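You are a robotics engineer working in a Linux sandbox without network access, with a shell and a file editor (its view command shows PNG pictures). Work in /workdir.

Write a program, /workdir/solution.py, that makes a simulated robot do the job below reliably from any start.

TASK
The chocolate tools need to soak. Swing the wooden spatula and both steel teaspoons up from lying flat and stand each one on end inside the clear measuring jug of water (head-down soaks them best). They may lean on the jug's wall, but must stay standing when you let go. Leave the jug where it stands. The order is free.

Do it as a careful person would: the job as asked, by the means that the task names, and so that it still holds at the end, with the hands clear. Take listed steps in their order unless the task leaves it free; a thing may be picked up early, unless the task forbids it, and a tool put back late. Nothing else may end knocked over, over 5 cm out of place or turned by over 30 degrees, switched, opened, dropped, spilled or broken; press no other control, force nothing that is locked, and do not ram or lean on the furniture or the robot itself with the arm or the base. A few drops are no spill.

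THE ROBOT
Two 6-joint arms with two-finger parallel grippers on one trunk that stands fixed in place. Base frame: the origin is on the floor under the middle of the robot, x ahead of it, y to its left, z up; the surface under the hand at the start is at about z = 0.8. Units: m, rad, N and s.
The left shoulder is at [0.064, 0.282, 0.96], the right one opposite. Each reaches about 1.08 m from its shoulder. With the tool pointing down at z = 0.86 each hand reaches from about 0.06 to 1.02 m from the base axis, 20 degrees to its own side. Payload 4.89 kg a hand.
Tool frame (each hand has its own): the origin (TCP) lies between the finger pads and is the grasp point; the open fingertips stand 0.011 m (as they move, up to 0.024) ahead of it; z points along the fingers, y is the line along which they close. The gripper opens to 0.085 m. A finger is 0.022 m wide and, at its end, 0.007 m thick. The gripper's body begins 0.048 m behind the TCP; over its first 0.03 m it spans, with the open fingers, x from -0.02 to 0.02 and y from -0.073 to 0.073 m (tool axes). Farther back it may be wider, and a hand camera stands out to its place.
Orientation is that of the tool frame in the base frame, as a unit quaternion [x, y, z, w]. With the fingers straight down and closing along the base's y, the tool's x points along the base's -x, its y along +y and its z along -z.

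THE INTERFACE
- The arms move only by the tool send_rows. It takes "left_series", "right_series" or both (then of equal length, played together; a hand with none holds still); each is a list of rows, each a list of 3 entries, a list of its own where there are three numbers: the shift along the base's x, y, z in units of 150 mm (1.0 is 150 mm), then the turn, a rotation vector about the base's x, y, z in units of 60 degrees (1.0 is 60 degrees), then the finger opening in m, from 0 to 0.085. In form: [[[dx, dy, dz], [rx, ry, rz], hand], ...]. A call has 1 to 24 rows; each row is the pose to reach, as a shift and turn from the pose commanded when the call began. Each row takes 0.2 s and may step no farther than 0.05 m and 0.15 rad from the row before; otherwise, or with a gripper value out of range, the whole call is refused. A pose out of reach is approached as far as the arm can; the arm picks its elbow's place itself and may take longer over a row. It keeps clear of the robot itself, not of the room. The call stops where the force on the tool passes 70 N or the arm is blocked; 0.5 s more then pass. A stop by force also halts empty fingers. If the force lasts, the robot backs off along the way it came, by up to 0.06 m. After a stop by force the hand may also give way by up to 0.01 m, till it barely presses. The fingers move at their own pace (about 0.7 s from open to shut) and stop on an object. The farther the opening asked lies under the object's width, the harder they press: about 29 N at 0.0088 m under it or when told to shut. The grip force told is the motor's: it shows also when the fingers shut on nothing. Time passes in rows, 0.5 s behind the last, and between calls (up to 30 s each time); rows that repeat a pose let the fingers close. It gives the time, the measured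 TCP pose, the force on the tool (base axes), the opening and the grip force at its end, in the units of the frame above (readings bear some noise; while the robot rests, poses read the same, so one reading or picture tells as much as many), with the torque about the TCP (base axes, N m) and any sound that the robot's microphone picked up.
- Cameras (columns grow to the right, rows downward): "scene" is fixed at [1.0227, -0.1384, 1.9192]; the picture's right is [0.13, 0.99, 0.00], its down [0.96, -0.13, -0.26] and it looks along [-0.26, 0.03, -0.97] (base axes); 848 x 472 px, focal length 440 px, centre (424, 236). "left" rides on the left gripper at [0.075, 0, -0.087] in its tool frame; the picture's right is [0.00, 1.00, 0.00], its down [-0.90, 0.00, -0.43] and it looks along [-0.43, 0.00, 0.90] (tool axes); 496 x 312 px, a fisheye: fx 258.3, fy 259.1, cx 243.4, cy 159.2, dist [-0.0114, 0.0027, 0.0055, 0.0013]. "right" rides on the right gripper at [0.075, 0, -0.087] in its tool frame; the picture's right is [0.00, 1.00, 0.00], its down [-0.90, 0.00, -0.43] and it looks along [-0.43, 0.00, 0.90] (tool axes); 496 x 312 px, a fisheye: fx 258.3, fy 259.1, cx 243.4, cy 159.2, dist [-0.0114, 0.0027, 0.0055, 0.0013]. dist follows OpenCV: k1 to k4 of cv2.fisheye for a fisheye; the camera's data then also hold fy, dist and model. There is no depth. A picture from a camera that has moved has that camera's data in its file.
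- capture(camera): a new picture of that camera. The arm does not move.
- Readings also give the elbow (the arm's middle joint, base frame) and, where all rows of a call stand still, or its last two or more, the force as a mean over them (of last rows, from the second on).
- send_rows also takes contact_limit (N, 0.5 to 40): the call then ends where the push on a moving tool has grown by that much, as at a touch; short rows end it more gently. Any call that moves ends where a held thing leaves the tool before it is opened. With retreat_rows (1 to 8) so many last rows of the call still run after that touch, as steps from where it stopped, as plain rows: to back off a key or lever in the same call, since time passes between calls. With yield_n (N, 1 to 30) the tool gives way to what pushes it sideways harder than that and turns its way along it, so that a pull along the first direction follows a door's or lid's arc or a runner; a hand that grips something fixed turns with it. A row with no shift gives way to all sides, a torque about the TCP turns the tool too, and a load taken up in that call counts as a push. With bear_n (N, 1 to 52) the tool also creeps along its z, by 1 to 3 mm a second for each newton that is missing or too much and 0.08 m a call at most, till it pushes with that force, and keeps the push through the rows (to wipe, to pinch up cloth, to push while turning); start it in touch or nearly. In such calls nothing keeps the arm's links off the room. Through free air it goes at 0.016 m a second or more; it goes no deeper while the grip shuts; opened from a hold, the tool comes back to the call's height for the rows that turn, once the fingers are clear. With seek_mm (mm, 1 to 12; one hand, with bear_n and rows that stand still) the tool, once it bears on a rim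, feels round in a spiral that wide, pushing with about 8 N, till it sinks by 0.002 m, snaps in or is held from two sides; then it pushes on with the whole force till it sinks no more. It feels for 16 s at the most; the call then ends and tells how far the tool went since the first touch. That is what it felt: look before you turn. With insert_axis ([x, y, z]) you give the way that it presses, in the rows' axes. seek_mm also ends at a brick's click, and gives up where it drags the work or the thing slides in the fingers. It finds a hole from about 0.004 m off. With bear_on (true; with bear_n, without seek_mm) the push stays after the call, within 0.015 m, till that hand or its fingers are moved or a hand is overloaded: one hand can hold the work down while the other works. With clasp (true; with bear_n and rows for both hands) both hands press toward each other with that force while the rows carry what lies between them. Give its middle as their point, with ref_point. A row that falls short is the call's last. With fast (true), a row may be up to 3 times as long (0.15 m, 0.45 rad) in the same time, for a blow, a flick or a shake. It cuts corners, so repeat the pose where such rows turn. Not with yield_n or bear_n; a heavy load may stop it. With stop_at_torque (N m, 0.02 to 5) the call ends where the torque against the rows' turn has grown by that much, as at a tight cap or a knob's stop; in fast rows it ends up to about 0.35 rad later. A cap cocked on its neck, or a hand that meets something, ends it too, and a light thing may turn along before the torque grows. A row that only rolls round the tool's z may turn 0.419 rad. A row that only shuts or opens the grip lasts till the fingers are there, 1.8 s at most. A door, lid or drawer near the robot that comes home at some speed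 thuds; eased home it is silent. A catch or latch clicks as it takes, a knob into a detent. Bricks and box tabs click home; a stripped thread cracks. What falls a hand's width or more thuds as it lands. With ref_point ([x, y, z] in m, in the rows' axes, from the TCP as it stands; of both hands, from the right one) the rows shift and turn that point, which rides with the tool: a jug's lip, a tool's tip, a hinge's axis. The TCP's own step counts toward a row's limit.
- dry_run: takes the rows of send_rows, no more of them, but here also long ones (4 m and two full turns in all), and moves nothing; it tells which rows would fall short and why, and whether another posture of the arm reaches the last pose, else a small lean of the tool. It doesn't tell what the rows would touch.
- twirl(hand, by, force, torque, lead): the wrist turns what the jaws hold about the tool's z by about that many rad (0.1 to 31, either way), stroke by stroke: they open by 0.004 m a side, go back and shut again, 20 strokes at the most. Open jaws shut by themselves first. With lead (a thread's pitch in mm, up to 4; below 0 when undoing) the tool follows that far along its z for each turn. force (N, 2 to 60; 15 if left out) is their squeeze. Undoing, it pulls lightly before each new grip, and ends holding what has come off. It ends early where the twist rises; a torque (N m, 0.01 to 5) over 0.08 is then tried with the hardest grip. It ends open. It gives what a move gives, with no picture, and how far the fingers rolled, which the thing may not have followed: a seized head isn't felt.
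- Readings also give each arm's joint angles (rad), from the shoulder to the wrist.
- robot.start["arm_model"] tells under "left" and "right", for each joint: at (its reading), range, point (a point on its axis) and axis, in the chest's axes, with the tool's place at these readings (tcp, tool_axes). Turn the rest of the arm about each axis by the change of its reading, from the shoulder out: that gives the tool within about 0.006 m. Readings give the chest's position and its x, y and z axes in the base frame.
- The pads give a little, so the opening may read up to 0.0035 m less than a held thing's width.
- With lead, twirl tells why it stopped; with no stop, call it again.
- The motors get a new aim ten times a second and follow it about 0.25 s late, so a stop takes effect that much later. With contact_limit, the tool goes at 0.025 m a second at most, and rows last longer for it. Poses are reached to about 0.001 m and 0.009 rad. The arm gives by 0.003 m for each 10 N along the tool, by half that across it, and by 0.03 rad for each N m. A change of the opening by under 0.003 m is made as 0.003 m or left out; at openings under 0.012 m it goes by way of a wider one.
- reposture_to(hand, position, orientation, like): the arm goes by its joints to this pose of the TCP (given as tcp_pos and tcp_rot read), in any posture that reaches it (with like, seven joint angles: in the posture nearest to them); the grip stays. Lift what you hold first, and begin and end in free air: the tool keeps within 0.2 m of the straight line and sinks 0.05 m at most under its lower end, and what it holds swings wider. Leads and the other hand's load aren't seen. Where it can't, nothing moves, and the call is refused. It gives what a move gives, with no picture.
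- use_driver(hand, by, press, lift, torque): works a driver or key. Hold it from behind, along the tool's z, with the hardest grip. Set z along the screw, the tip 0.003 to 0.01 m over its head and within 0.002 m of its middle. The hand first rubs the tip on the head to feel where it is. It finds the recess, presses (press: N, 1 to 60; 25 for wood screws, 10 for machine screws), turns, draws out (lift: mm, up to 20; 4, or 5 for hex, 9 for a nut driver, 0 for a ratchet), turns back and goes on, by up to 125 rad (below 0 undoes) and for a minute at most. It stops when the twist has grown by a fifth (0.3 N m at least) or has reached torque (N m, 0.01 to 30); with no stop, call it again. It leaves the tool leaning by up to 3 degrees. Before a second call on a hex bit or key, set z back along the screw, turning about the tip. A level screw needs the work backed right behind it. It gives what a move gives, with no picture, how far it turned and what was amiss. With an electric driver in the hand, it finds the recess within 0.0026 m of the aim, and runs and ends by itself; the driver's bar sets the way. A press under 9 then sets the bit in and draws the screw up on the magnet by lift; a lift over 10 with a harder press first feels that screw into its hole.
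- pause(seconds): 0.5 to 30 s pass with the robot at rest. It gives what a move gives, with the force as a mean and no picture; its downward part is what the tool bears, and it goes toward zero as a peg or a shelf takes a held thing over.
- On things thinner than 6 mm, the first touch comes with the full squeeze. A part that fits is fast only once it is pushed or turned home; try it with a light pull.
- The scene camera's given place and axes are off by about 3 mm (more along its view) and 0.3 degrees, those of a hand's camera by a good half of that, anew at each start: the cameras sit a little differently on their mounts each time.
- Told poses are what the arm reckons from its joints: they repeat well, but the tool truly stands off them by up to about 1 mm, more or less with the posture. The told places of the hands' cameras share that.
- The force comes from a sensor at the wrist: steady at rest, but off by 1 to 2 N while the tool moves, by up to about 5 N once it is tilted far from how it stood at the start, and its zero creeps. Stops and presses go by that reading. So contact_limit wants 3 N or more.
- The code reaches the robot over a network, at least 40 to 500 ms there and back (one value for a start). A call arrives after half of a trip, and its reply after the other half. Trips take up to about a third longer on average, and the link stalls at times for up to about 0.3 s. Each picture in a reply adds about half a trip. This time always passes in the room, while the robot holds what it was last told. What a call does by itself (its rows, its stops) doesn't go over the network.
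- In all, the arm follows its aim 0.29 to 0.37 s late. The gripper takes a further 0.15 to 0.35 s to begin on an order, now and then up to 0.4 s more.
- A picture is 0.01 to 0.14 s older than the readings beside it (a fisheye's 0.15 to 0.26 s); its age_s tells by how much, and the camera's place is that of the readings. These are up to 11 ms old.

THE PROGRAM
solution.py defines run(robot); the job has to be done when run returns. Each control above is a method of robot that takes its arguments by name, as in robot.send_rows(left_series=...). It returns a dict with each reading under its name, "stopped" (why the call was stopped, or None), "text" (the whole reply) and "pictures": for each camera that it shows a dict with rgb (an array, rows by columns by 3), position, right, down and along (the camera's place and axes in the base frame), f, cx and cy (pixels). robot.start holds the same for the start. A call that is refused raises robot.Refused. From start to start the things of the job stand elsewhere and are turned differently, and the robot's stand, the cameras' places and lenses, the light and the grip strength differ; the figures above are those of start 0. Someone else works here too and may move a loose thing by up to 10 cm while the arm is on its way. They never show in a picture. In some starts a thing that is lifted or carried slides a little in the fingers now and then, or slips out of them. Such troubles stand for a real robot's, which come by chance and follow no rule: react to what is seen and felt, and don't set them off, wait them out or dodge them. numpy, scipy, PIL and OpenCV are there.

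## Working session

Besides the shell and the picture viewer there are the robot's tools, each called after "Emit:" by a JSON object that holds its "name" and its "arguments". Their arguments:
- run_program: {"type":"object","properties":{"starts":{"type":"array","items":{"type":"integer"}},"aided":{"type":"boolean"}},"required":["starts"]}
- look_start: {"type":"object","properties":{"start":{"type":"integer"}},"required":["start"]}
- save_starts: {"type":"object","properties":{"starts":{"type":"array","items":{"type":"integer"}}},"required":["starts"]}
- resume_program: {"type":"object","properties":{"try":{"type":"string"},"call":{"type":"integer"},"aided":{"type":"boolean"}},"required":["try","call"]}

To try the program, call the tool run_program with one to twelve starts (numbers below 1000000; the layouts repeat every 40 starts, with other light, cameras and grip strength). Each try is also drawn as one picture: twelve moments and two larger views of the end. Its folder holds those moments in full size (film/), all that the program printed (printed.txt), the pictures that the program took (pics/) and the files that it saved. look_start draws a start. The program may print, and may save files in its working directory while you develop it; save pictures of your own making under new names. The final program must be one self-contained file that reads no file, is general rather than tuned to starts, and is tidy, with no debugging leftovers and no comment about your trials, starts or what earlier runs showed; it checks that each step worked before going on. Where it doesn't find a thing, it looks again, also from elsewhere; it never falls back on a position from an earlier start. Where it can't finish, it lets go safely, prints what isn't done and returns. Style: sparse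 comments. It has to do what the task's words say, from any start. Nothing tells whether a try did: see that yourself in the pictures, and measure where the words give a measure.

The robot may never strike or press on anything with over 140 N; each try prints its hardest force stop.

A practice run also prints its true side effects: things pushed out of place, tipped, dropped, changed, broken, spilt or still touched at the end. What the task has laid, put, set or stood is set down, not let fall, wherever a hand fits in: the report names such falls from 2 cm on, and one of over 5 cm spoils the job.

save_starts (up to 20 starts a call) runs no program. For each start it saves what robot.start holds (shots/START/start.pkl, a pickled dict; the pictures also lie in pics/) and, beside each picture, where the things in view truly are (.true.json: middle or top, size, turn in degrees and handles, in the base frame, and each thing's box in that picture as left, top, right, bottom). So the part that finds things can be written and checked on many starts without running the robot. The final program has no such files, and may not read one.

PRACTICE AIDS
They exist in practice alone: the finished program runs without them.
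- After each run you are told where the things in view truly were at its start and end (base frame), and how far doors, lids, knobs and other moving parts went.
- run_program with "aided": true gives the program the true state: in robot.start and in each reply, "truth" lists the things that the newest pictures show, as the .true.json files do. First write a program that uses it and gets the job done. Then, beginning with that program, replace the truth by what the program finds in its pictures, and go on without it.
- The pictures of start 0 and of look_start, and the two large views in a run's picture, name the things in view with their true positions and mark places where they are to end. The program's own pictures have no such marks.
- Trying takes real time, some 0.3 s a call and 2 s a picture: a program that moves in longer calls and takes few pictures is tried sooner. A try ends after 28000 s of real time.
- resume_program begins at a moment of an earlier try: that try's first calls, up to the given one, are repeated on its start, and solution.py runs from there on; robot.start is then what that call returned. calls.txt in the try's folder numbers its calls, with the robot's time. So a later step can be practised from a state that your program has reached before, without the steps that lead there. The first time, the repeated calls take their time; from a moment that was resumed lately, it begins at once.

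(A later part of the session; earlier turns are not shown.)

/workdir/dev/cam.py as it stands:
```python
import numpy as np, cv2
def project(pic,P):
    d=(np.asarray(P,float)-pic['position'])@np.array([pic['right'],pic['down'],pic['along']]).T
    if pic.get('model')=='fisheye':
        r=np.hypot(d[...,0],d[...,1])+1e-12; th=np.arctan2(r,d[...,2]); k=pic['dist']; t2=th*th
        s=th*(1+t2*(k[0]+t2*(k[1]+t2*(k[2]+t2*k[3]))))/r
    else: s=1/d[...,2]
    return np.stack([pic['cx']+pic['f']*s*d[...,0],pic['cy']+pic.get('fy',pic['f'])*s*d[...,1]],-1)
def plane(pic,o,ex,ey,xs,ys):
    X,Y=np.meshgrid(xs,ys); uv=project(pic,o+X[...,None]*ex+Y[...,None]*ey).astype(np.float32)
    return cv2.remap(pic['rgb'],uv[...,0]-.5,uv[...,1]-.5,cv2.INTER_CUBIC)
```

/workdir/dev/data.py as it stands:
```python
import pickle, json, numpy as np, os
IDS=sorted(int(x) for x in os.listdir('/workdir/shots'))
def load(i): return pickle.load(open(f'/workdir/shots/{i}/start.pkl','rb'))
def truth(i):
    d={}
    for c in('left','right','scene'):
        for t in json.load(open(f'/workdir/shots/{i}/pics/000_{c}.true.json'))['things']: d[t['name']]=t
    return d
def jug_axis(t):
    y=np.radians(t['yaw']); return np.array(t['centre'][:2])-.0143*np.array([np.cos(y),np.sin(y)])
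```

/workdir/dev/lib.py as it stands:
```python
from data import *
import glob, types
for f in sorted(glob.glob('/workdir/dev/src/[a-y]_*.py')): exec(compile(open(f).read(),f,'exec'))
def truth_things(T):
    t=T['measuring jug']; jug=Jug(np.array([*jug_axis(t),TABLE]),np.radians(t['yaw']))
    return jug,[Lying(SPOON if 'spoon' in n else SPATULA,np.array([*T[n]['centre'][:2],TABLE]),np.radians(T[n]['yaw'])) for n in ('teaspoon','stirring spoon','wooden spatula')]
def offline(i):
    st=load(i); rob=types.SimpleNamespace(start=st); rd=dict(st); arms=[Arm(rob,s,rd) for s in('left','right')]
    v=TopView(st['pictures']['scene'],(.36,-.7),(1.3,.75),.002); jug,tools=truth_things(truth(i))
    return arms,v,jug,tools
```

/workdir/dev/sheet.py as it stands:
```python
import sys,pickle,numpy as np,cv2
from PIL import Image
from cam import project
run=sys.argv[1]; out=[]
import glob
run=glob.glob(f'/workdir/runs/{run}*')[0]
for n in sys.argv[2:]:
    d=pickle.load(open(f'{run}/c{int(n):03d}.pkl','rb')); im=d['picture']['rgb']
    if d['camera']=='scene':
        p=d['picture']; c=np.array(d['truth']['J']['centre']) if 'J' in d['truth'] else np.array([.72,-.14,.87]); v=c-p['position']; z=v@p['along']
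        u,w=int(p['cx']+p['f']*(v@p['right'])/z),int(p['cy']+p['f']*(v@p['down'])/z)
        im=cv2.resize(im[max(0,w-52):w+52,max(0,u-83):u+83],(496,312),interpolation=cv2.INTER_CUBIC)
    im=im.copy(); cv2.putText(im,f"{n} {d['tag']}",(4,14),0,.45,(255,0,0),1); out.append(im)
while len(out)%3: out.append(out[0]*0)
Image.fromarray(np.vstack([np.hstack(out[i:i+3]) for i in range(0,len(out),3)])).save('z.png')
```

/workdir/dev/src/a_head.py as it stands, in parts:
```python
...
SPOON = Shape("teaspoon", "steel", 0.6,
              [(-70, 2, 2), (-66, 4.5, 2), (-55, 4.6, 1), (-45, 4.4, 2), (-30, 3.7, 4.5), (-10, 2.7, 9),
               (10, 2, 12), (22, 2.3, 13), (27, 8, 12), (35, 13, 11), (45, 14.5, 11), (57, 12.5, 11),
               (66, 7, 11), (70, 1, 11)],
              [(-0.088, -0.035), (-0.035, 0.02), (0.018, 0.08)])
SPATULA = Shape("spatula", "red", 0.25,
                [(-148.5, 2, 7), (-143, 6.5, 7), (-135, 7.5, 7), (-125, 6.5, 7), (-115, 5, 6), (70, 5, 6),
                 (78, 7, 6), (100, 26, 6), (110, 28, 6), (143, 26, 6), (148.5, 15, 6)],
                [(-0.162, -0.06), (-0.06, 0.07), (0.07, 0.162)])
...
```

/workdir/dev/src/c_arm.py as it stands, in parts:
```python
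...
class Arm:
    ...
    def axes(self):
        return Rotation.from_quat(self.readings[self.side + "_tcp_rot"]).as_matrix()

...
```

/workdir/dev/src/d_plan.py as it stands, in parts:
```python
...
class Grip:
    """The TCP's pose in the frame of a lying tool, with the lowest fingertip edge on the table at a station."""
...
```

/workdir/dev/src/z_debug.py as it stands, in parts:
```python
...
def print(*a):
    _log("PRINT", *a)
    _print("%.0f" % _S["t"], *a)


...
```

```bash
cd /workdir/runs; grep -v "  rows" 010_start1/log.txt | cut -c1-170 | head -24; echo; grep -v "  rows" 010_start3/log.txt | cut -c1-170 | head -20; echo; grep -v "  rows\|PIC" 010_start2/log.txt | cut -c1-170 | head -80
```

```text
   1.1 PIC 1 scene survey/scene L[1.082, 0.175, 0.807] y-124 t0 z[0.8, 0.814] J[0.775, 0.019, 0.872] y-139 t0 z[0.8, 0.945] R[0.942, -0.148, 0.807] y146 t0 z[0.8, 0.814] 
   1.1 FIND_JUG [jug(0.787 0.027 y0 s0.61), jug(0.444 0.005 y0 s0.24)] 0.1s
   1.1 FIND_TOOLS [teaspoon(1.084 0.173 y-124 s0.81), teaspoon(0.943 -0.150 y146 s0.78), teaspoon(1.210 0.509 y90 s0.53), teaspoon(1.210 0.455 y-88 s0.47)] 5.6s
   1.1 FIND_TOOLS [spatula(0.745 0.298 y-23 s0.76), spatula(1.202 0.401 y-87 s0.44), spatula(0.726 0.306 y-23 s0.35), spatula(0.595 -0.038 y-84 s0.33)] 5.3s
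  15.1 PIC 2 left survey/look_at_jug L[1.082, 0.175, 0.807] y-124 t0 z[0.8, 0.814] J[0.775, 0.019, 0.872] y-139 t0 z[0.8, 0.945] R[0.942, -0.148, 0.807] y146 t0 z[0.8, 0.
  15.1 FIND_JUG [jug(0.784 0.032 y0 s0.52), jug(0.591 -0.043 y0 s0.09)] 0.1s
  15.1 SURVEY [teaspoon(1.084 0.173 y-124 s0.81), teaspoon(0.943 -0.150 y146 s0.78), spatula(0.745 0.298 y-23 s0.76)] 34.2s
  15.1 PLAN [pick(left u-0.030 tilt48 rev1 skew-50 c2.29), teaspoon(0.784 0.440 y260 s1.00)] 1.4s
  24.2 PIC 3 left pick_up/look_at L[1.082, 0.175, 0.807] y-124 t0 z[0.8, 0.814] J[0.775, 0.019, 0.872] y-139 t0 z[0.8, 0.945] R[0.942, -0.148, 0.807] y146 t0 z[0.8, 0.814
  24.2 FIND_TOOLS [teaspoon(1.083 0.175 y-125 s0.64), teaspoon(1.027 0.101 y51 s0.44), teaspoon(1.104 0.354 y-113 s0.31), teaspoon(1.088 0.078 y-17 s0.27)] 1.4s
  28.2 PIC 4 left pick_up/look_at L[1.082, 0.175, 0.807] y-124 t0 z[0.8, 0.814] J[0.775, 0.019, 0.872] y-139 t0 z[0.8, 0.945] R[0.942, -0.148, 0.807] y146 t0 z[0.8, 0.814
  28.2 FIND_TOOLS [teaspoon(1.093 0.370 y-113 s0.37), teaspoon(1.092 0.192 y66 s0.34), teaspoon(1.090 0.079 y-17 s0.26), teaspoon(1.051 -0.001 y-7 s0.26)] 1.4s
  32.1 PIC 5 left pick_up/look_at L[1.082, 0.175, 0.807] y-124 t0 z[0.8, 0.814] J[0.775, 0.019, 0.872] y-139 t0 z[0.8, 0.945] R[0.942, -0.148, 0.807] y146 t0 z[0.8, 0.814
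  32.1 FIND_TOOLS [teaspoon(1.084 0.178 y-127 s0.61), teaspoon(1.019 0.104 y47 s0.44), teaspoon(1.105 0.357 y-112 s0.31), teaspoon(1.086 0.078 y-19 s0.26)] 1.3s
  32.1 PLAN [pick(left u-0.012 tilt48 rev1 skew-40 c2.21), teaspoon(0.784 0.440 y260 s1.00)] 1.4s
  37.3 PIC 6 left pick_up/look_at L[1.082, 0.175, 0.807] y-124 t0 z[0.8, 0.814] J[0.775, 0.019, 0.872] y-139 t0 z[0.8, 0.945] R[0.942, -0.148, 0.807] y146 t0 z[0.8, 0.814
  37.3 FIND_TOOLS [teaspoon(1.084 0.175 y-124 s0.73), teaspoon(1.033 0.097 y59 s0.37), teaspoon(1.012 0.113 y32 s0.34), teaspoon(1.071 0.313 y66 s0.27)] 1.4s
  37.3 PLAN [pick(left u-0.030 tilt48 rev1 skew-50 c2.27), teaspoon(0.784 0.440 y260 s1.00)] 1.5s
  42.6 PIC 7 left pick_up/look_at L[1.082, 0.175, 0.807] y-124 t0 z[0.8, 0.814] J[0.775, 0.019, 0.872] y-139 t0 z[0.8, 0.945] R[0.942, -0.148, 0.807] y146 t0 z[0.8, 0.814
  42.6 FIND_TOOLS [teaspoon(1.082 0.175 y-129 s0.63), teaspoon(1.021 0.103 y49 s0.44), teaspoon(1.103 0.353 y-115 s0.32), teaspoon(1.085 0.079 y-18 s0.27)] 1.3s
  42.6 PLAN [pick(left u-0.012 tilt48 rev1 skew-40 c1.98), teaspoon(0.784 0.440 y260 s1.00)] 1.0s
  47.3 PIC 8 left pick_up/look_at L[1.082, 0.175, 0.807] y-124 t0 z[0.8, 0.814] J[0.775, 0.019, 0.872] y-139 t0 z[0.8, 0.945] R[0.942, -0.148, 0.807] y146 t0 z[0.8, 0.814
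  47.3 FIND_TOOLS [teaspoon(1.083 0.174 y-124 s0.74), teaspoon(1.099 0.354 y-136 s0.43), teaspoon(1.034 0.097 y59 s0.39), teaspoon(1.011 0.115 y30 s0.32)] 0.9s
  47.3 PLAN [pick(left u-0.030 tilt48 rev1 skew-50 c2.24), teaspoon(0.784 0.440 y260 s1.00)] 0.9s

   1.1 PIC 1 scene survey/scene L[0.85, 0.317, 0.807] y-54 t0 z[0.8, 0.814] J[0.746, -0.274, 0.872] y82 t0 z[0.8, 0.945] R[1.05, -0.157, 0.807] y-33 t0 z[0.8, 0.814] W[0.
   1.1 FIND_JUG [jug(0.742 -0.278 y0 s0.61), jug(0.914 0.532 y0 s0.30)] 0.1s
   1.1 FIND_TOOLS [teaspoon(0.846 0.328 y-54 s0.69), teaspoon(1.216 0.628 y-177 s0.65), teaspoon(1.043 -0.143 y-33 s0.58), teaspoon(1.223 0.431 y179 s0.52)] 4.5s
   1.1 FIND_TOOLS [spatula(0.616 0.431 y-86 s0.62), spatula(1.151 0.476 y-85 s0.45), spatula(1.044 0.341 y2 s0.30), spatula(0.619 0.459 y97 s0.30)] 5.8s
  13.6 PIC 2 right survey/look_at_jug L[0.85, 0.317, 0.807] y-54 t0 z[0.8, 0.814] J[0.746, -0.274, 0.872] y82 t0 z[0.8, 0.945] R[1.05, -0.157, 0.807] y-33 t0 z[0.8, 0.814
  13.6 FIND_JUG [jug(0.742 -0.291 y0 s0.51), jug(0.541 -0.171 y0 s0.07)] 0.0s
  13.6 SURVEY [teaspoon(0.846 0.328 y-54 s0.69), teaspoon(1.216 0.628 y-177 s0.65), spatula(0.616 0.431 y-86 s0.62)] 30.3s
  13.6 PLAN [pick(left u-0.003 tilt0 rev1 skew0 c0.04), teaspoon(0.728 0.200 y340 s1.00)] 1.0s
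  23.1 PIC 3 left pick_up/look_at L[0.85, 0.317, 0.807] y-54 t0 z[0.8, 0.814] J[0.746, -0.274, 0.872] y82 t0 z[0.8, 0.945] R[1.05, -0.157, 0.807] y-33 t0 z[0.8, 0.814] W[
  23.1 FIND_TOOLS [teaspoon(0.850 0.318 y-53 s0.77), teaspoon(0.978 0.431 y27 s0.30), teaspoon(0.908 0.252 y137 s0.29), teaspoon(0.806 0.374 y-50 s0.25)] 1.4s
  27.9 PIC 4 left pick_up/look_at L[0.85, 0.317, 0.807] y-54 t0 z[0.8, 0.814] J[0.746, -0.274, 0.872] y82 t0 z[0.8, 0.945] R[1.05, -0.157, 0.807] y-33 t0 z[0.8, 0.814] W[
  27.9 FIND_TOOLS [teaspoon(0.850 0.319 y-52 s0.47), teaspoon(1.029 0.465 y-142 s0.39), teaspoon(0.907 0.504 y-10 s0.28), teaspoon(1.040 0.399 y-115 s0.26)] 1.5s
  32.6 PIC 5 left pick_up/look_at L[0.85, 0.317, 0.807] y-54 t0 z[0.8, 0.814] J[0.746, -0.274, 0.872] y82 t0 z[0.8, 0.945] R[1.05, -0.157, 0.807] y-33 t0 z[0.8, 0.814] W[
  32.6 FIND_TOOLS [teaspoon(0.850 0.318 y-54 s0.75), teaspoon(0.906 0.251 y135 s0.29), teaspoon(0.975 0.348 y129 s0.27), teaspoon(0.823 0.366 y117 s0.25)] 1.6s
  32.6 PLAN [pick(left u-0.003 tilt0 rev1 skew0 c0.04), teaspoon(0.728 0.200 y340 s1.00)] 0.8s
  37.3 PIC 6 left pick_up/look_at L[0.85, 0.317, 0.807] y-54 t0 z[0.8, 0.814] J[0.746, -0.274, 0.872] y82 t0 z[0.8, 0.945] R[1.05, -0.157, 0.807] y-33 t0 z[0.8, 0.814] W[
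  37.3 FIND_TOOLS [teaspoon(0.849 0.318 y-54 s0.76), teaspoon(0.909 0.247 y134 s0.28), teaspoon(0.972 0.348 y118 s0.27), teaspoon(0.823 0.363 y119 s0.24)] 1.6s
  41.8 PIC 7 left pick_up/look_at L[0.85, 0.317, 0.807] y-54 t0 z[0.8, 0.814] J[0.746, -0.274, 0.872] y82 t0 z[0.8, 0.945] R[1.05, -0.157, 0.807] y-33 t0 z[0.8, 0.814] W[
  41.8 FIND_TOOLS [teaspoon(0.850 0.318 y-52 s0.46), teaspoon(1.025 0.463 y-141 s0.40), teaspoon(0.810 0.371 y-49 s0.29), teaspoon(0.897 0.505 y-11 s0.29)] 1.3s
  46.2 PIC 8 left pick_up/look_at L[0.85, 0.317, 0.807] y-54 t0 z[0.8, 0.814] J[0.746, -0.274, 0.872] y82 t0 z[0.8, 0.945] R[1.05, -0.157, 0.807] y-33 t0 z[0.8, 0.814] W[

   1.1 FIND_JUG [jug(0.685 -0.078 y0 s0.59), jug(0.981 0.317 y0 s0.26)] 0.2s
   1.1 FIND_TOOLS [teaspoon(1.019 -0.162 y-74 s0.73), teaspoon(0.974 0.150 y-64 s0.66), teaspoon(0.497 0.067 y-58 s0.40), teaspoon(0.505 -0.015 y66 s0.38)] 6.0s
   1.1 FIND_TOOLS [spatula(0.753 0.211 y27 s0.70), spatula(0.385 -0.266 y90 s0.38), spatula(0.730 0.198 y-157 s0.30), spatula(0.994 -0.091 y103 s0.30)] 5.7s
  14.6 FIND_JUG [jug(0.679 -0.078 y0 s0.65), jug(0.532 -0.032 y0 s0.08)] 0.2s
  14.6 SURVEY [teaspoon(1.019 -0.162 y-74 s0.73), teaspoon(0.974 0.150 y-64 s0.66), spatula(0.753 0.211 y27 s0.70)] 35.1s
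  14.6 PLAN [pick(right u-0.012 tilt48 rev1 skew-40 c1.13), teaspoon(0.738 -0.360 y240 s1.00)] 1.8s
  24.6 FIND_TOOLS [teaspoon(1.019 -0.162 y-72 s0.69), teaspoon(1.050 -0.248 y111 s0.40), teaspoon(1.152 -0.022 y-99 s0.38), teaspoon(0.889 -0.024 y-79 s0.36)] 1.3s
  28.9 FIND_TOOLS [teaspoon(1.018 -0.159 y-73 s0.45), teaspoon(0.890 -0.024 y-78 s0.39), teaspoon(1.151 -0.023 y-100 s0.37), teaspoon(1.002 -0.080 y2 s0.30)] 1.3s
  33.3 FIND_TOOLS [teaspoon(1.019 -0.161 y-72 s0.68), teaspoon(1.053 -0.247 y116 s0.39), teaspoon(0.889 -0.024 y-79 s0.38), teaspoon(1.152 -0.021 y-99 s0.37)] 1.4s
  33.3 PLAN [pick(right u-0.012 tilt48 rev1 skew-40 c1.13), teaspoon(0.738 -0.360 y240 s1.00)] 1.5s
  38.9 FIND_TOOLS [teaspoon(1.019 -0.161 y-72 s0.67), teaspoon(1.052 -0.246 y115 s0.40), teaspoon(0.890 -0.023 y-83 s0.39), teaspoon(1.152 -0.021 y-99 s0.36)] 1.4s
  43.4 FIND_TOOLS [teaspoon(1.018 -0.159 y-73 s0.45), teaspoon(1.151 -0.022 y-101 s0.38), teaspoon(0.890 -0.025 y-77 s0.38), teaspoon(1.017 0.033 y-162 s0.32)] 1.0s
  47.4 FIND_TOOLS [teaspoon(1.019 -0.162 y-72 s0.68), teaspoon(1.050 -0.248 y111 s0.40), teaspoon(0.889 -0.025 y-78 s0.38), teaspoon(1.152 -0.021 y-100 s0.37)] 0.9s
  47.4 PLAN [pick(right u-0.012 tilt48 rev1 skew-40 c1.13), teaspoon(0.738 -0.360 y240 s1.00)] 1.2s
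  52.3 FIND_TOOLS [teaspoon(1.019 -0.162 y-72 s0.68), teaspoon(1.060 -0.246 y124 s0.41), teaspoon(0.889 -0.023 y-83 s0.40), teaspoon(1.152 -0.022 y-99 s0.37)] 1.2s
  56.5 FIND_TOOLS [teaspoon(1.018 -0.158 y-72 s0.49), teaspoon(0.890 -0.025 y-78 s0.39), teaspoon(1.002 -0.080 y2 s0.31), teaspoon(0.954 -0.082 y-179 s0.30)] 1.3s
  84.8 PLAN [pick(right u-0.033 tilt56 rev0 skew0 c0.00), None] 0.0s
  94.0 FIND_TOOLS [teaspoon(0.745 -0.367 y-99 s0.79), teaspoon(0.727 -0.457 y76 s0.33), teaspoon(0.541 -0.219 y-49 s0.26), teaspoon(0.560 -0.542 y72 s0.25)] 1.5s
  94.0 PLAN [pick(right u-0.033 tilt56 rev0 skew-10 c0.21), None] 0.0s
  98.2 FIND_TOOLS [teaspoon(0.745 -0.368 y-99 s0.79), teaspoon(0.727 -0.459 y76 s0.34), teaspoon(0.560 -0.257 y-72 s0.33), teaspoon(0.785 -0.249 y-162 s0.32)] 1.1s
 102.8 FIND_TOOLS [teaspoon(0.745 -0.368 y-99 s0.78), teaspoon(0.557 -0.180 y-66 s0.40), teaspoon(0.743 -0.449 y96 s0.33), teaspoon(0.720 -0.453 y67 s0.33)] 1.6s
 113.3 STAND stand(side20 [ 0.6981 -0.0706  0.9237] z[ 0.47  0.17 -0.87] c0.01) 0.0s
 118.2 FIND_JUG [jug(0.679 -0.079 y0 s0.60), jug(0.708 -0.187 y0 s0.11)] 0.1s
 118.2 STAND stand(side20 [ 0.698  -0.0719  0.9237] z[ 0.47  0.17 -0.87] c0.01) 0.0s
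 141.2 FIND_JUG [jug(0.679 -0.077 y0 s0.57), jug(0.689 -0.055 y0 s0.12)] 0.1s
 147.0 FIND_JUG [jug(0.684 -0.078 y0 s0.61), jug(1.164 -0.422 y0 s0.26)] 0.1s
 147.0 FIND_TOOLS [teaspoon(0.974 0.149 y-64 s0.65), teaspoon(0.497 0.066 y-59 s0.40), teaspoon(0.946 -0.076 y177 s0.39), teaspoon(0.505 -0.015 y65 s0.38)] 2.6s
 147.0 FIND_TOOLS [spatula(0.753 0.211 y27 s0.67), spatula(0.385 -0.266 y90 s0.38), spatula(0.732 0.201 y27 s0.33), spatula(0.417 -0.263 y94 s0.30)] 3.0s
 147.0 SURVEY [teaspoon(0.974 0.149 y-64 s0.65), spatula(0.753 0.211 y27 s0.67)] 9.7s
 147.0 PLAN [pick(left u-0.003 tilt-25 rev1 skew0 c0.20), teaspoon(0.736 0.120 y20 s1.00)] 1.9s
 161.1 FIND_TOOLS [teaspoon(0.968 0.150 y-64 s0.63), teaspoon(0.882 0.020 y84 s0.34), teaspoon(1.089 0.291 y-6 s0.29), teaspoon(1.019 0.068 y129 s0.25)] 1.7s
 166.4 FIND_TOOLS [teaspoon(0.963 0.160 y-65 s0.60), teaspoon(0.984 0.048 y97 s0.33), teaspoon(1.006 0.077 y119 s0.30), teaspoon(0.990 -0.022 y20 s0.30)] 2.2s
 188.8 PLAN [pick(left u-0.033 tilt56 rev0 skew0 c0.00), None] 0.1s
 197.6 FIND_TOOLS [teaspoon(0.746 0.125 y20 s0.65), teaspoon(0.693 0.173 y-147 s0.43), teaspoon(0.791 0.226 y23 s0.37), teaspoon(0.764 0.216 y-154 s0.36)] 1.3s
 202.6 FIND_TOOLS [teaspoon(0.743 0.124 y21 s0.61), teaspoon(0.759 0.212 y-152 s0.43), teaspoon(0.782 0.223 y25 s0.37), teaspoon(0.928 0.079 y-155 s0.37)] 1.4s
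 213.2 STAND stand(side260 [ 0.6755 -0.0975  0.9237] z[-0.09 -0.49 -0.87] c0.03) 0.0s
 218.3 FIND_JUG [jug(0.681 -0.077 y0 s0.35), jug(0.574 -0.063 y0 s0.07)] 0.1s
 218.3 STAND stand(side260 [ 0.6779 -0.0966  0.9237] z[-0.09 -0.49 -0.87] c0.03) 0.0s
 240.5 FIND_JUG [jug(0.680 -0.077 y0 s0.31), jug(0.527 0.027 y0 s0.20)] 0.1s
 242.1 FIND_JUG [jug(0.688 -0.078 y0 s0.33), jug(0.980 0.317 y0 s0.26)] 0.1s
 245.1 FIND_JUG [jug(0.679 -0.077 y0 s0.32), jug(0.534 0.026 y0 s0.19)] 0.1s
 246.7 FIND_JUG [jug(0.982 0.317 y0 s0.26), jug(0.690 -0.081 y0 s0.26)] 0.1s
 246.7 PRINT Trying again: the left hand cannot reach [0.99 0.35 1.1 ]
 254.8 FIND_JUG [jug(0.684 -0.078 y0 s0.61), jug(1.164 -0.421 y0 s0.25)] 0.1s
 254.8 FIND_TOOLS [spatula(0.753 0.210 y27 s0.67), spatula(0.384 -0.266 y90 s0.39), spatula(0.417 -0.263 y94 s0.30), spatula(0.997 0.678 y-113 s0.28)] 2.8s
 254.8 SURVEY [spatula(0.753 0.210 y27 s0.67)] 5.3s
 254.8 PLAN [pick(left u-0.035 tilt50 rev0 skew0 c0.00), None] 0.0s
 267.5 FIND_TOOLS [spatula(0.748 0.214 y27 s0.69), spatula(1.021 0.453 y179 s0.32), spatula(0.772 0.225 y27 s0.30), spatula(0.931 0.351 y-133 s0.27)] 2.0s
 272.7 FIND_TOOLS [spatula(0.750 0.214 y28 s0.61), spatula(0.642 0.191 y1 s0.30), spatula(0.897 0.367 y-116 s0.27), spatula(0.843 0.261 y26 s0.27)] 2.0s
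 282.6 PRINT Trying again: the left hand did not arrive (stopped in row 3 (left hand): the held thing left the tool; the commanded pose is now the measured one)
 294.8 FIND_JUG [jug(0.684 -0.078 y0 s0.62), jug(1.164 -0.431 y0 s0.25)] 0.1s
 294.8 FIND_TOOLS [spatula(0.749 0.213 y28 s0.67), spatula(0.384 -0.266 y90 s0.39), spatula(0.417 -0.264 y94 s0.29), spatula(1.006 0.673 y-119 s0.27)] 3.0s
 294.8 SURVEY [spatula(0.749 0.213 y28 s0.67)] 5.5s
 294.8 PLAN [pick(left u-0.035 tilt50 rev0 skew0 c0.00), None] 0.0s
 307.7 FIND_TOOLS [spatula(0.745 0.215 y29 s0.67), spatula(0.768 0.227 y28 s0.30), spatula(0.965 0.283 y-173 s0.28), spatula(0.934 0.356 y-134 s0.27)] 2.0s
 313.6 FIND_TOOLS [spatula(0.746 0.216 y29 s0.60), spatula(0.764 0.225 y27 s0.30), spatula(0.903 0.370 y-120 s0.28), spatula(0.961 0.249 y170 s0.27)] 1.7s
 324.5 STAND stand(side140 [0.9295 0.3612 0.9959] z[ 0.58 -0.49 -0.66] c0.03) 0.0s
 324.5 PRINT Trying again: the left hand cannot reach [0.91 0.28 1.16]
 343.0 FIND_JUG [jug(0.684 -0.078 y0 s0.61), jug(1.164 -0.421 y0 s0.26)] 0.1s
 343.0 FIND_TOOLS [spatula(0.708 0.390 y83 s0.60), spatula(0.385 -0.266 y90 s0.39), spatula(0.735 0.629 y-96 s0.35), spatula(0.417 -0.263 y94 s0.29)] 3.0s
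 343.0 SURVEY [spatula(0.708 0.390 y83 s0.60)] 5.7s
 343.0 PLAN [pick(left u-0.035 tilt50 rev0 skew0 c0.00), None] 0.0s
 354.3 FIND_TOOLS [spatula(0.702 0.393 y84 s0.55), spatula(0.433 0.599 y12 s0.38), spatula(0.931 0.594 y-93 s0.34), spatula(0.574 0.503 y100 s0.33)] 1.9s
 360.1 FIND_TOOLS [spatula(0.702 0.395 y84 s0.53), spatula(0.931 0.600 y-92 s0.35), spatula(0.434 0.521 y4 s0.32), spatula(0.457 0.601 y-40 s0.32)] 1.9s
 371.1 PRINT Trying again: the left hand did not arrive (stopped in row 3 (left hand): the held thing left the tool; the commanded pose is now the measured one)
 381.8 FIND_JUG [jug(0.684 -0.078 y0 s0.61), jug(1.164 -0.421 y0 s0.25)] 0.1s
 381.8 FIND_TOOLS [spatula(0.700 0.369 y84 s0.73), spatula(0.385 -0.266 y90 s0.40), spatula(0.417 -0.264 y94 s0.29), spatula(0.992 0.679 y-111 s0.27)] 2.6s
 381.8 SURVEY [spatula(0.700 0.369 y84 s0.73)] 5.2s
 381.8 PLAN [pick(left u-0.035 tilt50 rev0 skew0 c0.00), None] 0.0s
 392.7 FIND_TOOLS [spatula(0.694 0.372 y85 s0.67), spatula(0.434 0.587 y9 s0.37), spatula(0.700 0.350 y86 s0.35), spatula(0.927 0.596 y-89 s0.35)] 1.7s
 397.6 FIND_TOOLS [spatula(0.694 0.374 y85 s0.56), spatula(0.433 0.503 y4 s0.35), spatula(0.933 0.601 y-91 s0.34), spatula(0.452 0.582 y-38 s0.32)] 1.9s
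 408.8 STAND stand(side140 [0.9295 0.3612 0.9959] z[ 0.58 -0.49 -0.66] c0.03) 0.0s
 408.8 PRINT Trying again: the left hand cannot reach [0.91 0.28 1.16]
 426.2 PRINT Not done: spatula
```

View /workdir/runs/010_start0/film.png

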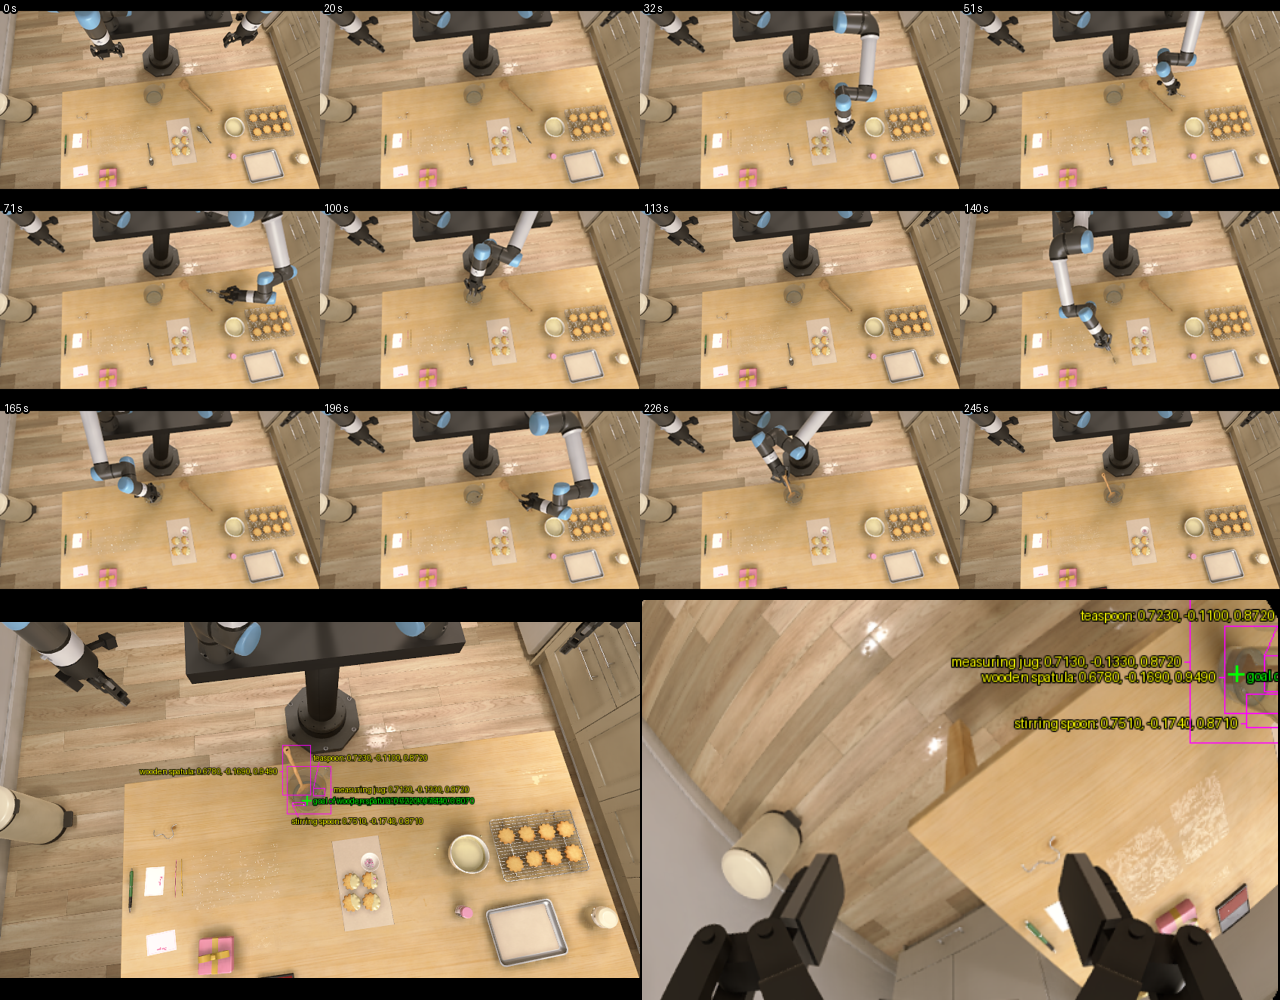

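```bash
cd /workdir/runs; awk '$1>139 && $1<142 || $1>202 && $1<243 || $1>272 && $1<296|| $1>313 && $1<340 || $1>360 && $1<382' 010_start2/log.txt | grep -v FIND_T | sed 's/J\[[^z]*z\[[^]]*\]//' | cut -c1-250; cd ../dev; ls ../runs/010_start2/c*.pkl | wc -l
```

```text
 140.1   rows put_in/let_go/look_at_jug/go r 5 [0.6506, -0.0894, 1.1] gap 0.0853 F [0.2, -0.2, -0.3]  
 141.2 PIC 17 right put_in/let_go/look_at_jug L[0.971, 0.15, 0.807] y-63 t0 z[0.8, 0.814]  R[0.717, -0.066, 0.872] y-159 t79 z[0.802, 0.942] W[0.749, 0.212, 0.806] y27 t0 z[0.8, 0.811]
 141.2 FIND_JUG [jug(0.679 -0.077 y0 s0.57), jug(0.689 -0.055 y0 s0.12)] 0.1s
 202.6 PIC 22 left pick_up/look_at L[0.748, 0.125, 0.807] y22 t18 z[0.796, 0.819]  R[0.717, -0.066, 0.872] y-159 t79 z[0.802, 0.942] W[0.749, 0.212, 0.806] y27 t0 z[0.8, 0.811]
 205.4   rows pick_up/pinch l 1 [0.6994, 0.1076, 0.8472] gap 0.0304 F [0.1, -2.4, 4.7]  
 207.6   rows pick_up/pinch l 2 [0.6994, 0.1076, 0.8221] gap 0.0304 F [0.2, -2.6, 5.4] stopped in row 2 (left hand): the force on the tool changed by as much as was asked; the commanded pose now li 
 208.6   rows pick_up/pinch l 1 [0.6994, 0.1076, 0.8222] gap 0.0304 F [0.1, -2.9, 5.0]  
 210.3   rows pick_up/pinch l 1 [0.6993, 0.1075, 0.8225] gap 0.0081 F [0.2, -2.8, 6.1]  
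 211.8   rows pick_up/pinch l 3 [0.6995, 0.1075, 0.8525] gap 0.0081 F [-0.1, -2.6, 4.3]  
 213.2   rows pick_up/pinch l 3 [0.6985, 0.1073, 0.9224] gap 0.0081 F [0.0, -2.4, 3.9]  
 213.2 STAND stand(side260 [ 0.6755 -0.0975  0.9237] z[-0.09 -0.49 -0.87] c0.03) 0.0s
 217.1   rows put_in/look_at_jug/go l 15 [0.6054, -0.0335, 1.1003] gap 0.0081 F [-0.3, -0.1, -0.6]  
 218.3 PIC 23 left put_in/look_at_jug L[0.607, -0.025, 1.047] y85 t67 z[0.979, 1.115]  R[0.717, -0.066, 0.872] y-159 t79 z[0.802, 0.942] W[0.749, 0.212, 0.806] y27 t0 z[0.8, 0.811]
 218.3 FIND_JUG [jug(0.681 -0.077 y0 s0.35), jug(0.574 -0.063 y0 s0.07)] 0.1s
 218.3 STAND stand(side260 [ 0.6779 -0.0966  0.9237] z[-0.09 -0.49 -0.87] c0.03) 0.0s
 220.6   rows put_in/go l 5 [0.6785, -0.0967, 1.0933] gap 0.0081 F [-1.2, -0.4, -0.9]  
 221.8 PIC 24 left put_in L[0.677, -0.108, 1.041] y97 t87 z[0.97, 1.112]  R[0.717, -0.066, 0.872] y-159 t79 z[0.802, 0.942] W[0.749, 0.212, 0.806] y27 t0 z[0.8, 0.811]
 230.0   rows put_in l 10 [0.6779, -0.0966, 0.9253] gap 0.0023 F [-0.8, -0.5, -0.8] stopped in row 10 (left hand): the force on the tool changed by as much as was asked; the commanded pose now l 
 231.2 PIC 25 left put_in L[0.673, -0.108, 0.874] y134 t100 z[0.803, 0.945]  R[0.717, -0.066, 0.872] y-159 t79 z[0.802, 0.942] W[0.749, 0.212, 0.806] y27 t0 z[0.8, 0.811]
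 232.6   rows put_in/let_go l 1 [0.678, -0.0967, 0.9259] gap 0.0023 F [-0.7, -0.4, -0.8]  
 234.1   rows put_in/let_go l 1 [0.678, -0.0967, 0.9259] gap 0.0161 F [-0.6, -0.5, -0.5]  
 235.9   rows put_in/let_go l 5 [0.6797, -0.082, 0.9822] gap 0.0161 F [-1.0, -0.5, -0.7]  
 237.4   rows put_in/let_go l 3 [0.68, -0.0818, 1.0423] gap 0.0161 F [-1.1, -0.6, -0.7]  
 239.3   rows put_in/let_go/look_at_jug/go l 5 [0.6864, -0.0468, 1.1002] gap 0.0853 F [-0.6, -0.3, -0.3]  
 240.5 PIC 26 left put_in/let_go/look_at_jug L[0.701, -0.083, 0.864] y-161 t115 z[0.798, 0.93]  R[0.716, -0.065, 0.872] y-153 t79 z[0.802, 0.943] W[0.749, 0.212, 0.806] y27 t0 z[0.8, 0.811]
 240.5 FIND_JUG [jug(0.680 -0.077 y0 s0.31), jug(0.527 0.027 y0 s0.20)] 0.1s
 242.1 PIC 27 scene put_in/let_go/look_at_jug/scene L[0.701, -0.083, 0.864] y-161 t115 z[0.798, 0.93]  R[0.716, -0.065, 0.872] y-153 t79 z[0.802, 0.943] W[0.749, 0.212, 0.806] y27 t0 z[0.8, 0.811]
 242.1 FIND_JUG [jug(0.688 -0.078 y0 s0.33), jug(0.980 0.317 y0 s0.26)] 0.1s
 272.7 PIC 32 left pick_up/look_at L[0.701, -0.083, 0.864] y-161 t115 z[0.798, 0.93]  R[0.716, -0.065, 0.872] y-153 t79 z[0.802, 0.943] W[0.749, 0.212, 0.806] y27 t0 z[0.8, 0.811]
 276.1   rows pick_up/pinch l 1 [0.7087, 0.1926, 0.848] gap 0.0304 F [0.2, -2.0, 4.3]  
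 278.3   rows pick_up/pinch l 2 [0.7089, 0.1927, 0.8237] gap 0.0304 F [0.1, -1.8, 5.1] stopped in row 2 (left hand): the force on the tool changed by as much as was asked; the commanded pose now li 
 279.4   rows pick_up/pinch l 1 [0.7089, 0.1927, 0.8237] gap 0.0304 F [0.2, -1.8, 5.2]  
 281.0   rows pick_up/pinch l 1 [0.709, 0.1924, 0.8242] gap 0.012 F [-0.2, -1.8, 4.9]  
 282.6   rows pick_up/pinch l 3 [0.7092, 0.1924, 0.854] gap 0.0 F [0.2, -2.1, 4.2] stopped in row 3 (left hand): the held thing left the tool; the commanded pose is now the measured one 
 282.6 PRINT Trying again: the left hand did not arrive (stopped in row 3 (left hand): the held thing left the tool; the commanded pose is now the measured one)
 284.0   rows recover l 1 [0.7092, 0.1924, 0.854] gap 0.0161 F [0.1, -2.2, 4.0]  
 285.7   rows recover l 4 [0.7091, 0.1923, 0.9342] gap 0.0161 F [0.2, -1.9, 3.5]  
 290.6   rows park l 20 [0.6309, 0.5393, 1.092] gap 0.0853 F [0.3, -0.4, 1.1]  
 293.6   rows park l 11 [0.4836, 0.5989, 1.1804] gap 0.0853 F [0.0, 0.0, 0.1]  
 294.8 PIC 33 scene survey/scene L[0.701, -0.083, 0.864] y-161 t115 z[0.798, 0.93]  R[0.716, -0.065, 0.872] y-153 t79 z[0.802, 0.943] W[0.745, 0.214, 0.806] y28 t0 z[0.8, 0.811]
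 294.8 FIND_JUG [jug(0.684 -0.078 y0 s0.62), jug(1.164 -0.431 y0 s0.25)] 0.1s
 294.8 SURVEY [spatula(0.749 0.213 y28 s0.67)] 5.5s
 294.8 PLAN [pick(left u-0.035 tilt50 rev0 skew0 c0.00), None] 0.0s
 313.6 PIC 35 left pick_up/look_at L[0.701, -0.083, 0.864] y-161 t115 z[0.798, 0.93]  R[0.716, -0.065, 0.872] y-153 t79 z[0.802, 0.943] W[0.745, 0.214, 0.806] y28 t0 z[0.8, 0.811]
 316.7   rows pick_up/pinch l 1 [0.705, 0.1935, 0.8489] gap 0.0299 F [-0.1, -2.0, 4.1]  
 318.9   rows pick_up/pinch l 2 [0.7048, 0.1933, 0.8236] gap 0.0299 F [0.3, -1.9, 5.8] stopped in row 2 (left hand): the force on the tool changed by as much as was asked; the commanded pose now li 
 320.0   rows pick_up/pinch l 1 [0.7048, 0.1934, 0.8237] gap 0.0299 F [0.2, -1.9, 5.1]  
 321.4   rows pick_up/pinch l 1 [0.7046, 0.1934, 0.8241] gap 0.012 F [0.0, -2.5, 5.2]  
 322.9   rows pick_up/pinch l 3 [0.705, 0.1938, 0.8539] gap 0.012 F [0.0, -2.1, 3.5]  
 324.5   rows pick_up/pinch l 3 [0.7043, 0.1937, 0.9236] gap 0.012 F [0.0, -2.3, 3.7]  
 324.5 STAND stand(side140 [0.9295 0.3612 0.9959] z[ 0.58 -0.49 -0.66] c0.03) 0.0s
 324.5 PRINT Trying again: the left hand cannot reach [0.91 0.28 1.16]
 327.2   rows recover/lay_down/go l 9 [0.6935, 0.3537, 0.9649] gap 0.0117 F [0.3, -1.5, 2.8]  
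 328.9   rows recover/lay_down l 4 [0.6929, 0.3542, 0.8594] gap 0.0117 F [0.2, -1.0, 3.0]  
 331.5   rows recover/lay_down l 3 [0.6932, 0.3542, 0.8241] gap 0.0117 F [0.9, -1.6, 4.3] stopped in row 3 (left hand): the force on the tool changed by as much as was asked; the commanded pose now li 
 332.5   rows recover/lay_down l 1 [0.692, 0.3544, 0.8248] gap 0.0117 F [0.3, -1.1, 3.1]  
 334.2   rows recover/lay_down l 1 [0.6921, 0.3544, 0.8249] gap 0.0343 F [0.5, -1.2, 3.3]  
 335.5   rows recover/lay_down l 2 [0.6936, 0.3537, 0.8638] gap 0.0343 F [0.4, -1.5, 3.1]  
 360.1 PIC 38 left pick_up/look_at L[0.701, -0.083, 0.864] y-161 t115 z[0.798, 0.93]  R[0.716, -0.065, 0.872] y-153 t79 z[0.802, 0.943] W[0.698, 0.393, 0.806] y80 t0 z[0.8, 0.811]
 363.4   rows pick_up/pinch l 1 [0.6971, 0.349, 0.8487] gap 0.0299 F [0.1, -0.9, 3.2]  
 365.6   rows pick_up/pinch l 2 [0.6973, 0.349, 0.8235] gap 0.0296 F [-0.1, -0.6, 4.4] stopped in row 2 (left hand): the force on the tool changed by as much as was asked; the commanded pose now li 
 366.7   rows pick_up/pinch l 1 [0.6973, 0.3489, 0.8235] gap 0.0299 F [0.2, -0.5, 3.6]  
 368.2   rows pick_up/pinch l 1 [0.6964, 0.349, 0.8242] gap 0.0117 F [0.7, -0.9, 3.3]  
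 369.6   rows pick_up/pinch l 3 [0.6963, 0.3493, 0.8543] gap 0.0117 F [0.4, -1.2, 2.4]  
 371.1   rows pick_up/pinch l 3 [0.6968, 0.3485, 0.9241] gap 0.0 F [0.4, -1.1, 3.1] stopped in row 3 (left hand): the held thing left the tool; the commanded pose is now the measured one 
 371.1 PRINT Trying again: the left hand did not arrive (stopped in row 3 (left hand): the held thing left the tool; the commanded pose is now the measured one)
 372.6   rows recover l 1 [0.6969, 0.3484, 0.9242] gap 0.0161 F [0.4, -1.2, 3.0]  
 374.3   rows recover l 4 [0.6971, 0.3483, 1.0044] gap 0.0161 F [0.5, -1.0, 2.9]  
 379.1   rows park l 20 [0.5091, 0.5912, 1.1588] gap 0.0853 F [-0.2, 0.4, -0.3]  
 380.6   rows park l 3 [0.4844, 0.5989, 1.1799] gap 0.0853 F [0.0, -0.3, -0.2]  
 381.8 PIC 39 scene survey/scene L[0.701, -0.083, 0.864] y-161 t115 z[0.798, 0.93]  R[0.716, -0.065, 0.872] y-153 t79 z[0.802, 0.943] W[0.696, 0.372, 0.806] y84 t0 z[0.8, 0.811]
 381.8 FIND_JUG [jug(0.684 -0.078 y0 s0.61), jug(1.164 -0.421 y0 s0.25)] 0.1s
 381.8 SURVEY [spatula(0.700 0.369 y84 s0.73)] 5.2s
 381.8 PLAN [pick(left u-0.035 tilt50 rev0 skew0 c0.00), None] 0.0s
42
```

```bash
cd /workdir/dev; cat > inhand.py <<'EOF'
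from lib import *
import sys
for run in sys.argv[1:]:
  for r in sorted(glob.glob(f'/workdir/runs/{run}*')):
    print(r)
    for f in sorted(glob.glob(r+'/c*.pkl')):
        d=pickle.load(open(f,'rb'))
        if not d['extra'] or d['camera']=='scene': continue
        side,name,station,tilt,rev=d['extra']; rd=d['readings']
        if d['camera']!=side or rd[side+'_gripper_force']<10: continue
        p=np.array(rd[side+'_tcp_pos']); R=Rotation.from_quat(rd[side+'_tcp_rot']).as_matrix()
        g=Grip(SPOON if name=='teaspoon' else SPATULA,station,tilt,rev)
        A=R@g.axes.T; o=p-A@g.position
        k=min((k for k in d['truth'] if k!='J'),key=lambda k:np.linalg.norm(d['truth'][k]['centre']-p)); t=d['truth'][k]
        c=(np.array(t['centre'])-o)@A-[0,0,.007 if name=='teaspoon' else .0057]
        print(f[-7:-4],k,d['tag'][-28:].ljust(28),'gap',rd[side+'_finger_gap'],'dc',(c*1000).round(0),'tilt',t['tilt'],'exp %.0f'%np.degrees(np.arccos(A[2,2])),'yaw',t['yaw'],'exp %.0f'%np.degrees(np.arctan2(A[1,0],A[0,0])),'low %.3f'%t['foot_top_z'][0],'z',p[2])
EOF
python inhand.py 009 010_start0 010_start2; grep -h "PIC.*look_at " ../runs/010_start0/log.txt | sed 's/J\[[^z]*z\[[^]]*\]//' | cut -c1-220; tail -3 ../runs/010_start0/log.txt | cut -c1-300
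```

```text
/workdir/runs/009_start4
005 R pick_up/pinch                gap 0.008 dc [-1. -1.  1.] tilt 5 exp 0 yaw 40.0 exp 42 low 0.898 z 0.9226
006 R put_in                       gap 0.0076 dc [-6. -0. -0.] tilt 75 exp 74 yaw -180.0 exp -180 low 0.981 z 1.0919
009 R put_in                       gap 0.0076 dc [-5.  0. -0.] tilt 75 exp 74 yaw -179.0 exp -180 low 0.802 z 0.9124
015 L pick_up/pinch                gap 0.008 dc [-1. -0. -0.] tilt 1 exp 0 yaw -40.0 exp -39 low 0.900 z 0.9231
019 L pick_up/pinch                gap 0.0076 dc [-2. -0.  0.] tilt 13 exp 0 yaw -56.0 exp -54 low 0.896 z 0.9226
020 L put_in                       gap 0.0076 dc [-2. -0.  1.] tilt 85 exp 84 yaw 53.0 exp 74 low 0.981 z 1.0947
023 L put_in                       gap 0.0028 dc [-2. -3.  0.] tilt 99 exp 84 yaw 27.0 exp 74 low 0.802 z 0.9159
029 W pick_up/pinch                gap 0.0116 dc [-1.  0. -1.] tilt 6 exp 0 yaw -75.0 exp -75 low 0.932 z 0.9651
030 W put_in                       gap 0.0116 dc [-1. -1. -1.] tilt 102 exp 101 yaw -60.0 exp -61 low 0.980 z 1.1682
033 W put_in                       gap 0.0116 dc [-1. -1.  1.] tilt 100 exp 101 yaw -60.0 exp -60 low 0.844 z 1.0335
/workdir/runs/010_start0
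007 L put_in/look_at_jug           gap 0.0077 dc [-2.  1.  0.] tilt 67 exp 64 yaw 155.0 exp 150 low 0.985 z 1.1
008 L put_in                       gap 0.0077 dc [-3.  1.  0.] tilt 87 exp 86 yaw 177.0 exp 148 low 0.977 z 1.0929
009 L put_in                       gap 0.0077 dc [-3.  1.  0.] tilt 87 exp 86 yaw 175.0 exp 150 low 0.803 z 0.9184
014 R put_in/look_at_jug           gap 0.0028 dc [-0. -3.  1.] tilt 96 exp 60 yaw -106.0 exp -90 low 0.987 z 1.1001
015 R put_in                       gap 0.0028 dc [ 0. -3.  1.] tilt 99 exp 84 yaw -131.0 exp -89 low 0.973 z 1.091
016 R put_in                       gap 0.0028 dc [ 0. -3.  1.] tilt 99 exp 84 yaw -130.0 exp -89 low 0.801 z 0.9189
021 W put_in/look_at_jug           gap 0.0115 dc [-0. -0.  0.] tilt 58 exp 58 yaw -151.0 exp -150 low 0.976 z 1.1564
022 W put_in                       gap 0.0115 dc [-1. -0.  1.] tilt 99 exp 99 yaw 32.0 exp 28 low 0.973 z 1.1645
023 W put_in                       gap 0.0115 dc [-1.  0.  1.] tilt 99 exp 99 yaw 32.0 exp 28 low 0.802 z 0.9937
/workdir/runs/010_start2
014 R put_in/look_at_jug           gap 0.0081 dc [-3.  0.  0.] tilt 65 exp 65 yaw -160.0 exp -160 low 0.987 z 1.1001
015 R put_in                       gap 0.0081 dc [-3.  0.  1.] tilt 86 exp 86 yaw -161.0 exp -162 low 0.978 z 1.0931
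016 R put_in                       gap 0.0081 dc [-5.  1.  0.] tilt 85 exp 86 yaw -159.0 exp -161 low 0.803 z 0.9163
023 L put_in/look_at_jug           gap 0.0081 dc [ 5. -0.  1.] tilt 67 exp 65 yaw 85.0 exp 81 low 0.979 z 1.1002
024 L put_in                       gap 0.0081 dc [ 4. -0.  1.] tilt 87 exp 86 yaw 97.0 exp 74 low 0.970 z 1.0935
025 L put_in                       gap 0.0023 dc [4. 3. 0.] tilt 100 exp 86 yaw 134.0 exp 80 low 0.803 z 0.9259
  27.9 PIC 3 left pick_up/look_at L[1.002, 0.149, 0.807] y-149 t0 z[0.8, 0.814]  R[1.075, -0.215, 0.807] y5 t0 z[0.8, 0.814] W[0.738, 0.145, 0.806] y-144 t0 z[0.8, 0.811]
  33.0 PIC 4 left pick_up/look_at L[1.002, 0.149, 0.807] y-149 t0 z[0.8, 0.814]  R[1.075, -0.215, 0.807] y5 t0 z[0.8, 0.814] W[0.738, 0.145, 0.806] y-144 t0 z[0.8, 0.811]
  60.2 PIC 5 left pick_up/look_at L[0.733, 0.286, 0.807] y-115 t18 z[0.796, 0.819]  R[1.075, -0.215, 0.807] y5 t0 z[0.8, 0.814] W[0.738, 0.145, 0.806] y-144 t0 z[0.8, 0.811]
  65.2 PIC 6 left pick_up/look_at L[0.733, 0.286, 0.807] y-115 t18 z[0.796, 0.819]  R[1.075, -0.215, 0.807] y5 t0 z[0.8, 0.814] W[0.738, 0.145, 0.806] y-144 t0 z[0.8, 0.811]
 126.9 PIC 12 right pick_up/look_at L[0.751, -0.174, 0.871] y119 t76 z[0.801, 0.941]  R[1.075, -0.215, 0.807] y5 t0 z[0.8, 0.814] W[0.738, 0.145, 0.806] y-144 t0 z[0.8, 0.811]
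 131.9 PIC 13 right pick_up/look_at L[0.751, -0.174, 0.871] y119 t76 z[0.801, 0.941]  R[1.075, -0.215, 0.807] y5 t0 z[0.8, 0.814] W[0.738, 0.145, 0.806] y-144 t0 z[0.8, 0.811]
 192.1 PIC 19 left pick_up/look_at L[0.751, -0.174, 0.871] y119 t76 z[0.801, 0.941]  R[0.723, -0.109, 0.872] y-129 t100 z[0.8, 0.943] W[0.738, 0.145, 0.806] y-144 t0 z[0.8, 0.811]
 197.4 PIC 20 left pick_up/look_at L[0.751, -0.174, 0.871] y119 t76 z[0.801, 0.941]  R[0.723, -0.109, 0.872] y-129 t100 z[0.8, 0.943] W[0.738, 0.145, 0.806] y-144 t0 z[0.8, 0.811]
 243.4   rows park l 15 [0.4846, 0.5998, 1.18] gap 0.0851 F [-0.1, 0.1, -0.6]  
 244.6 PIC 25 scene scene L[0.751, -0.174, 0.871] y119 t76 z[0.801, 0.941] J[0.713, -0.133, 0.872] y130 t0 z[0.8, 0.945] R[0.723, -0.11, 0.872] y-130 t102 z[0.8, 0.943] W[0.678, -0.169, 0.949] y32 t103 z[0.802, 1.096]
 244.6 PRINT All three stand in the jug.
```

```bash
cd /workdir/dev; python sheet.py 010_start0 7 8 10 14 15 17 21 22 24; mv z.png z2.png;  python sheet.py 010_start2 2 14 17 23 24 25 26 27 31
```

```text
(no output)
```

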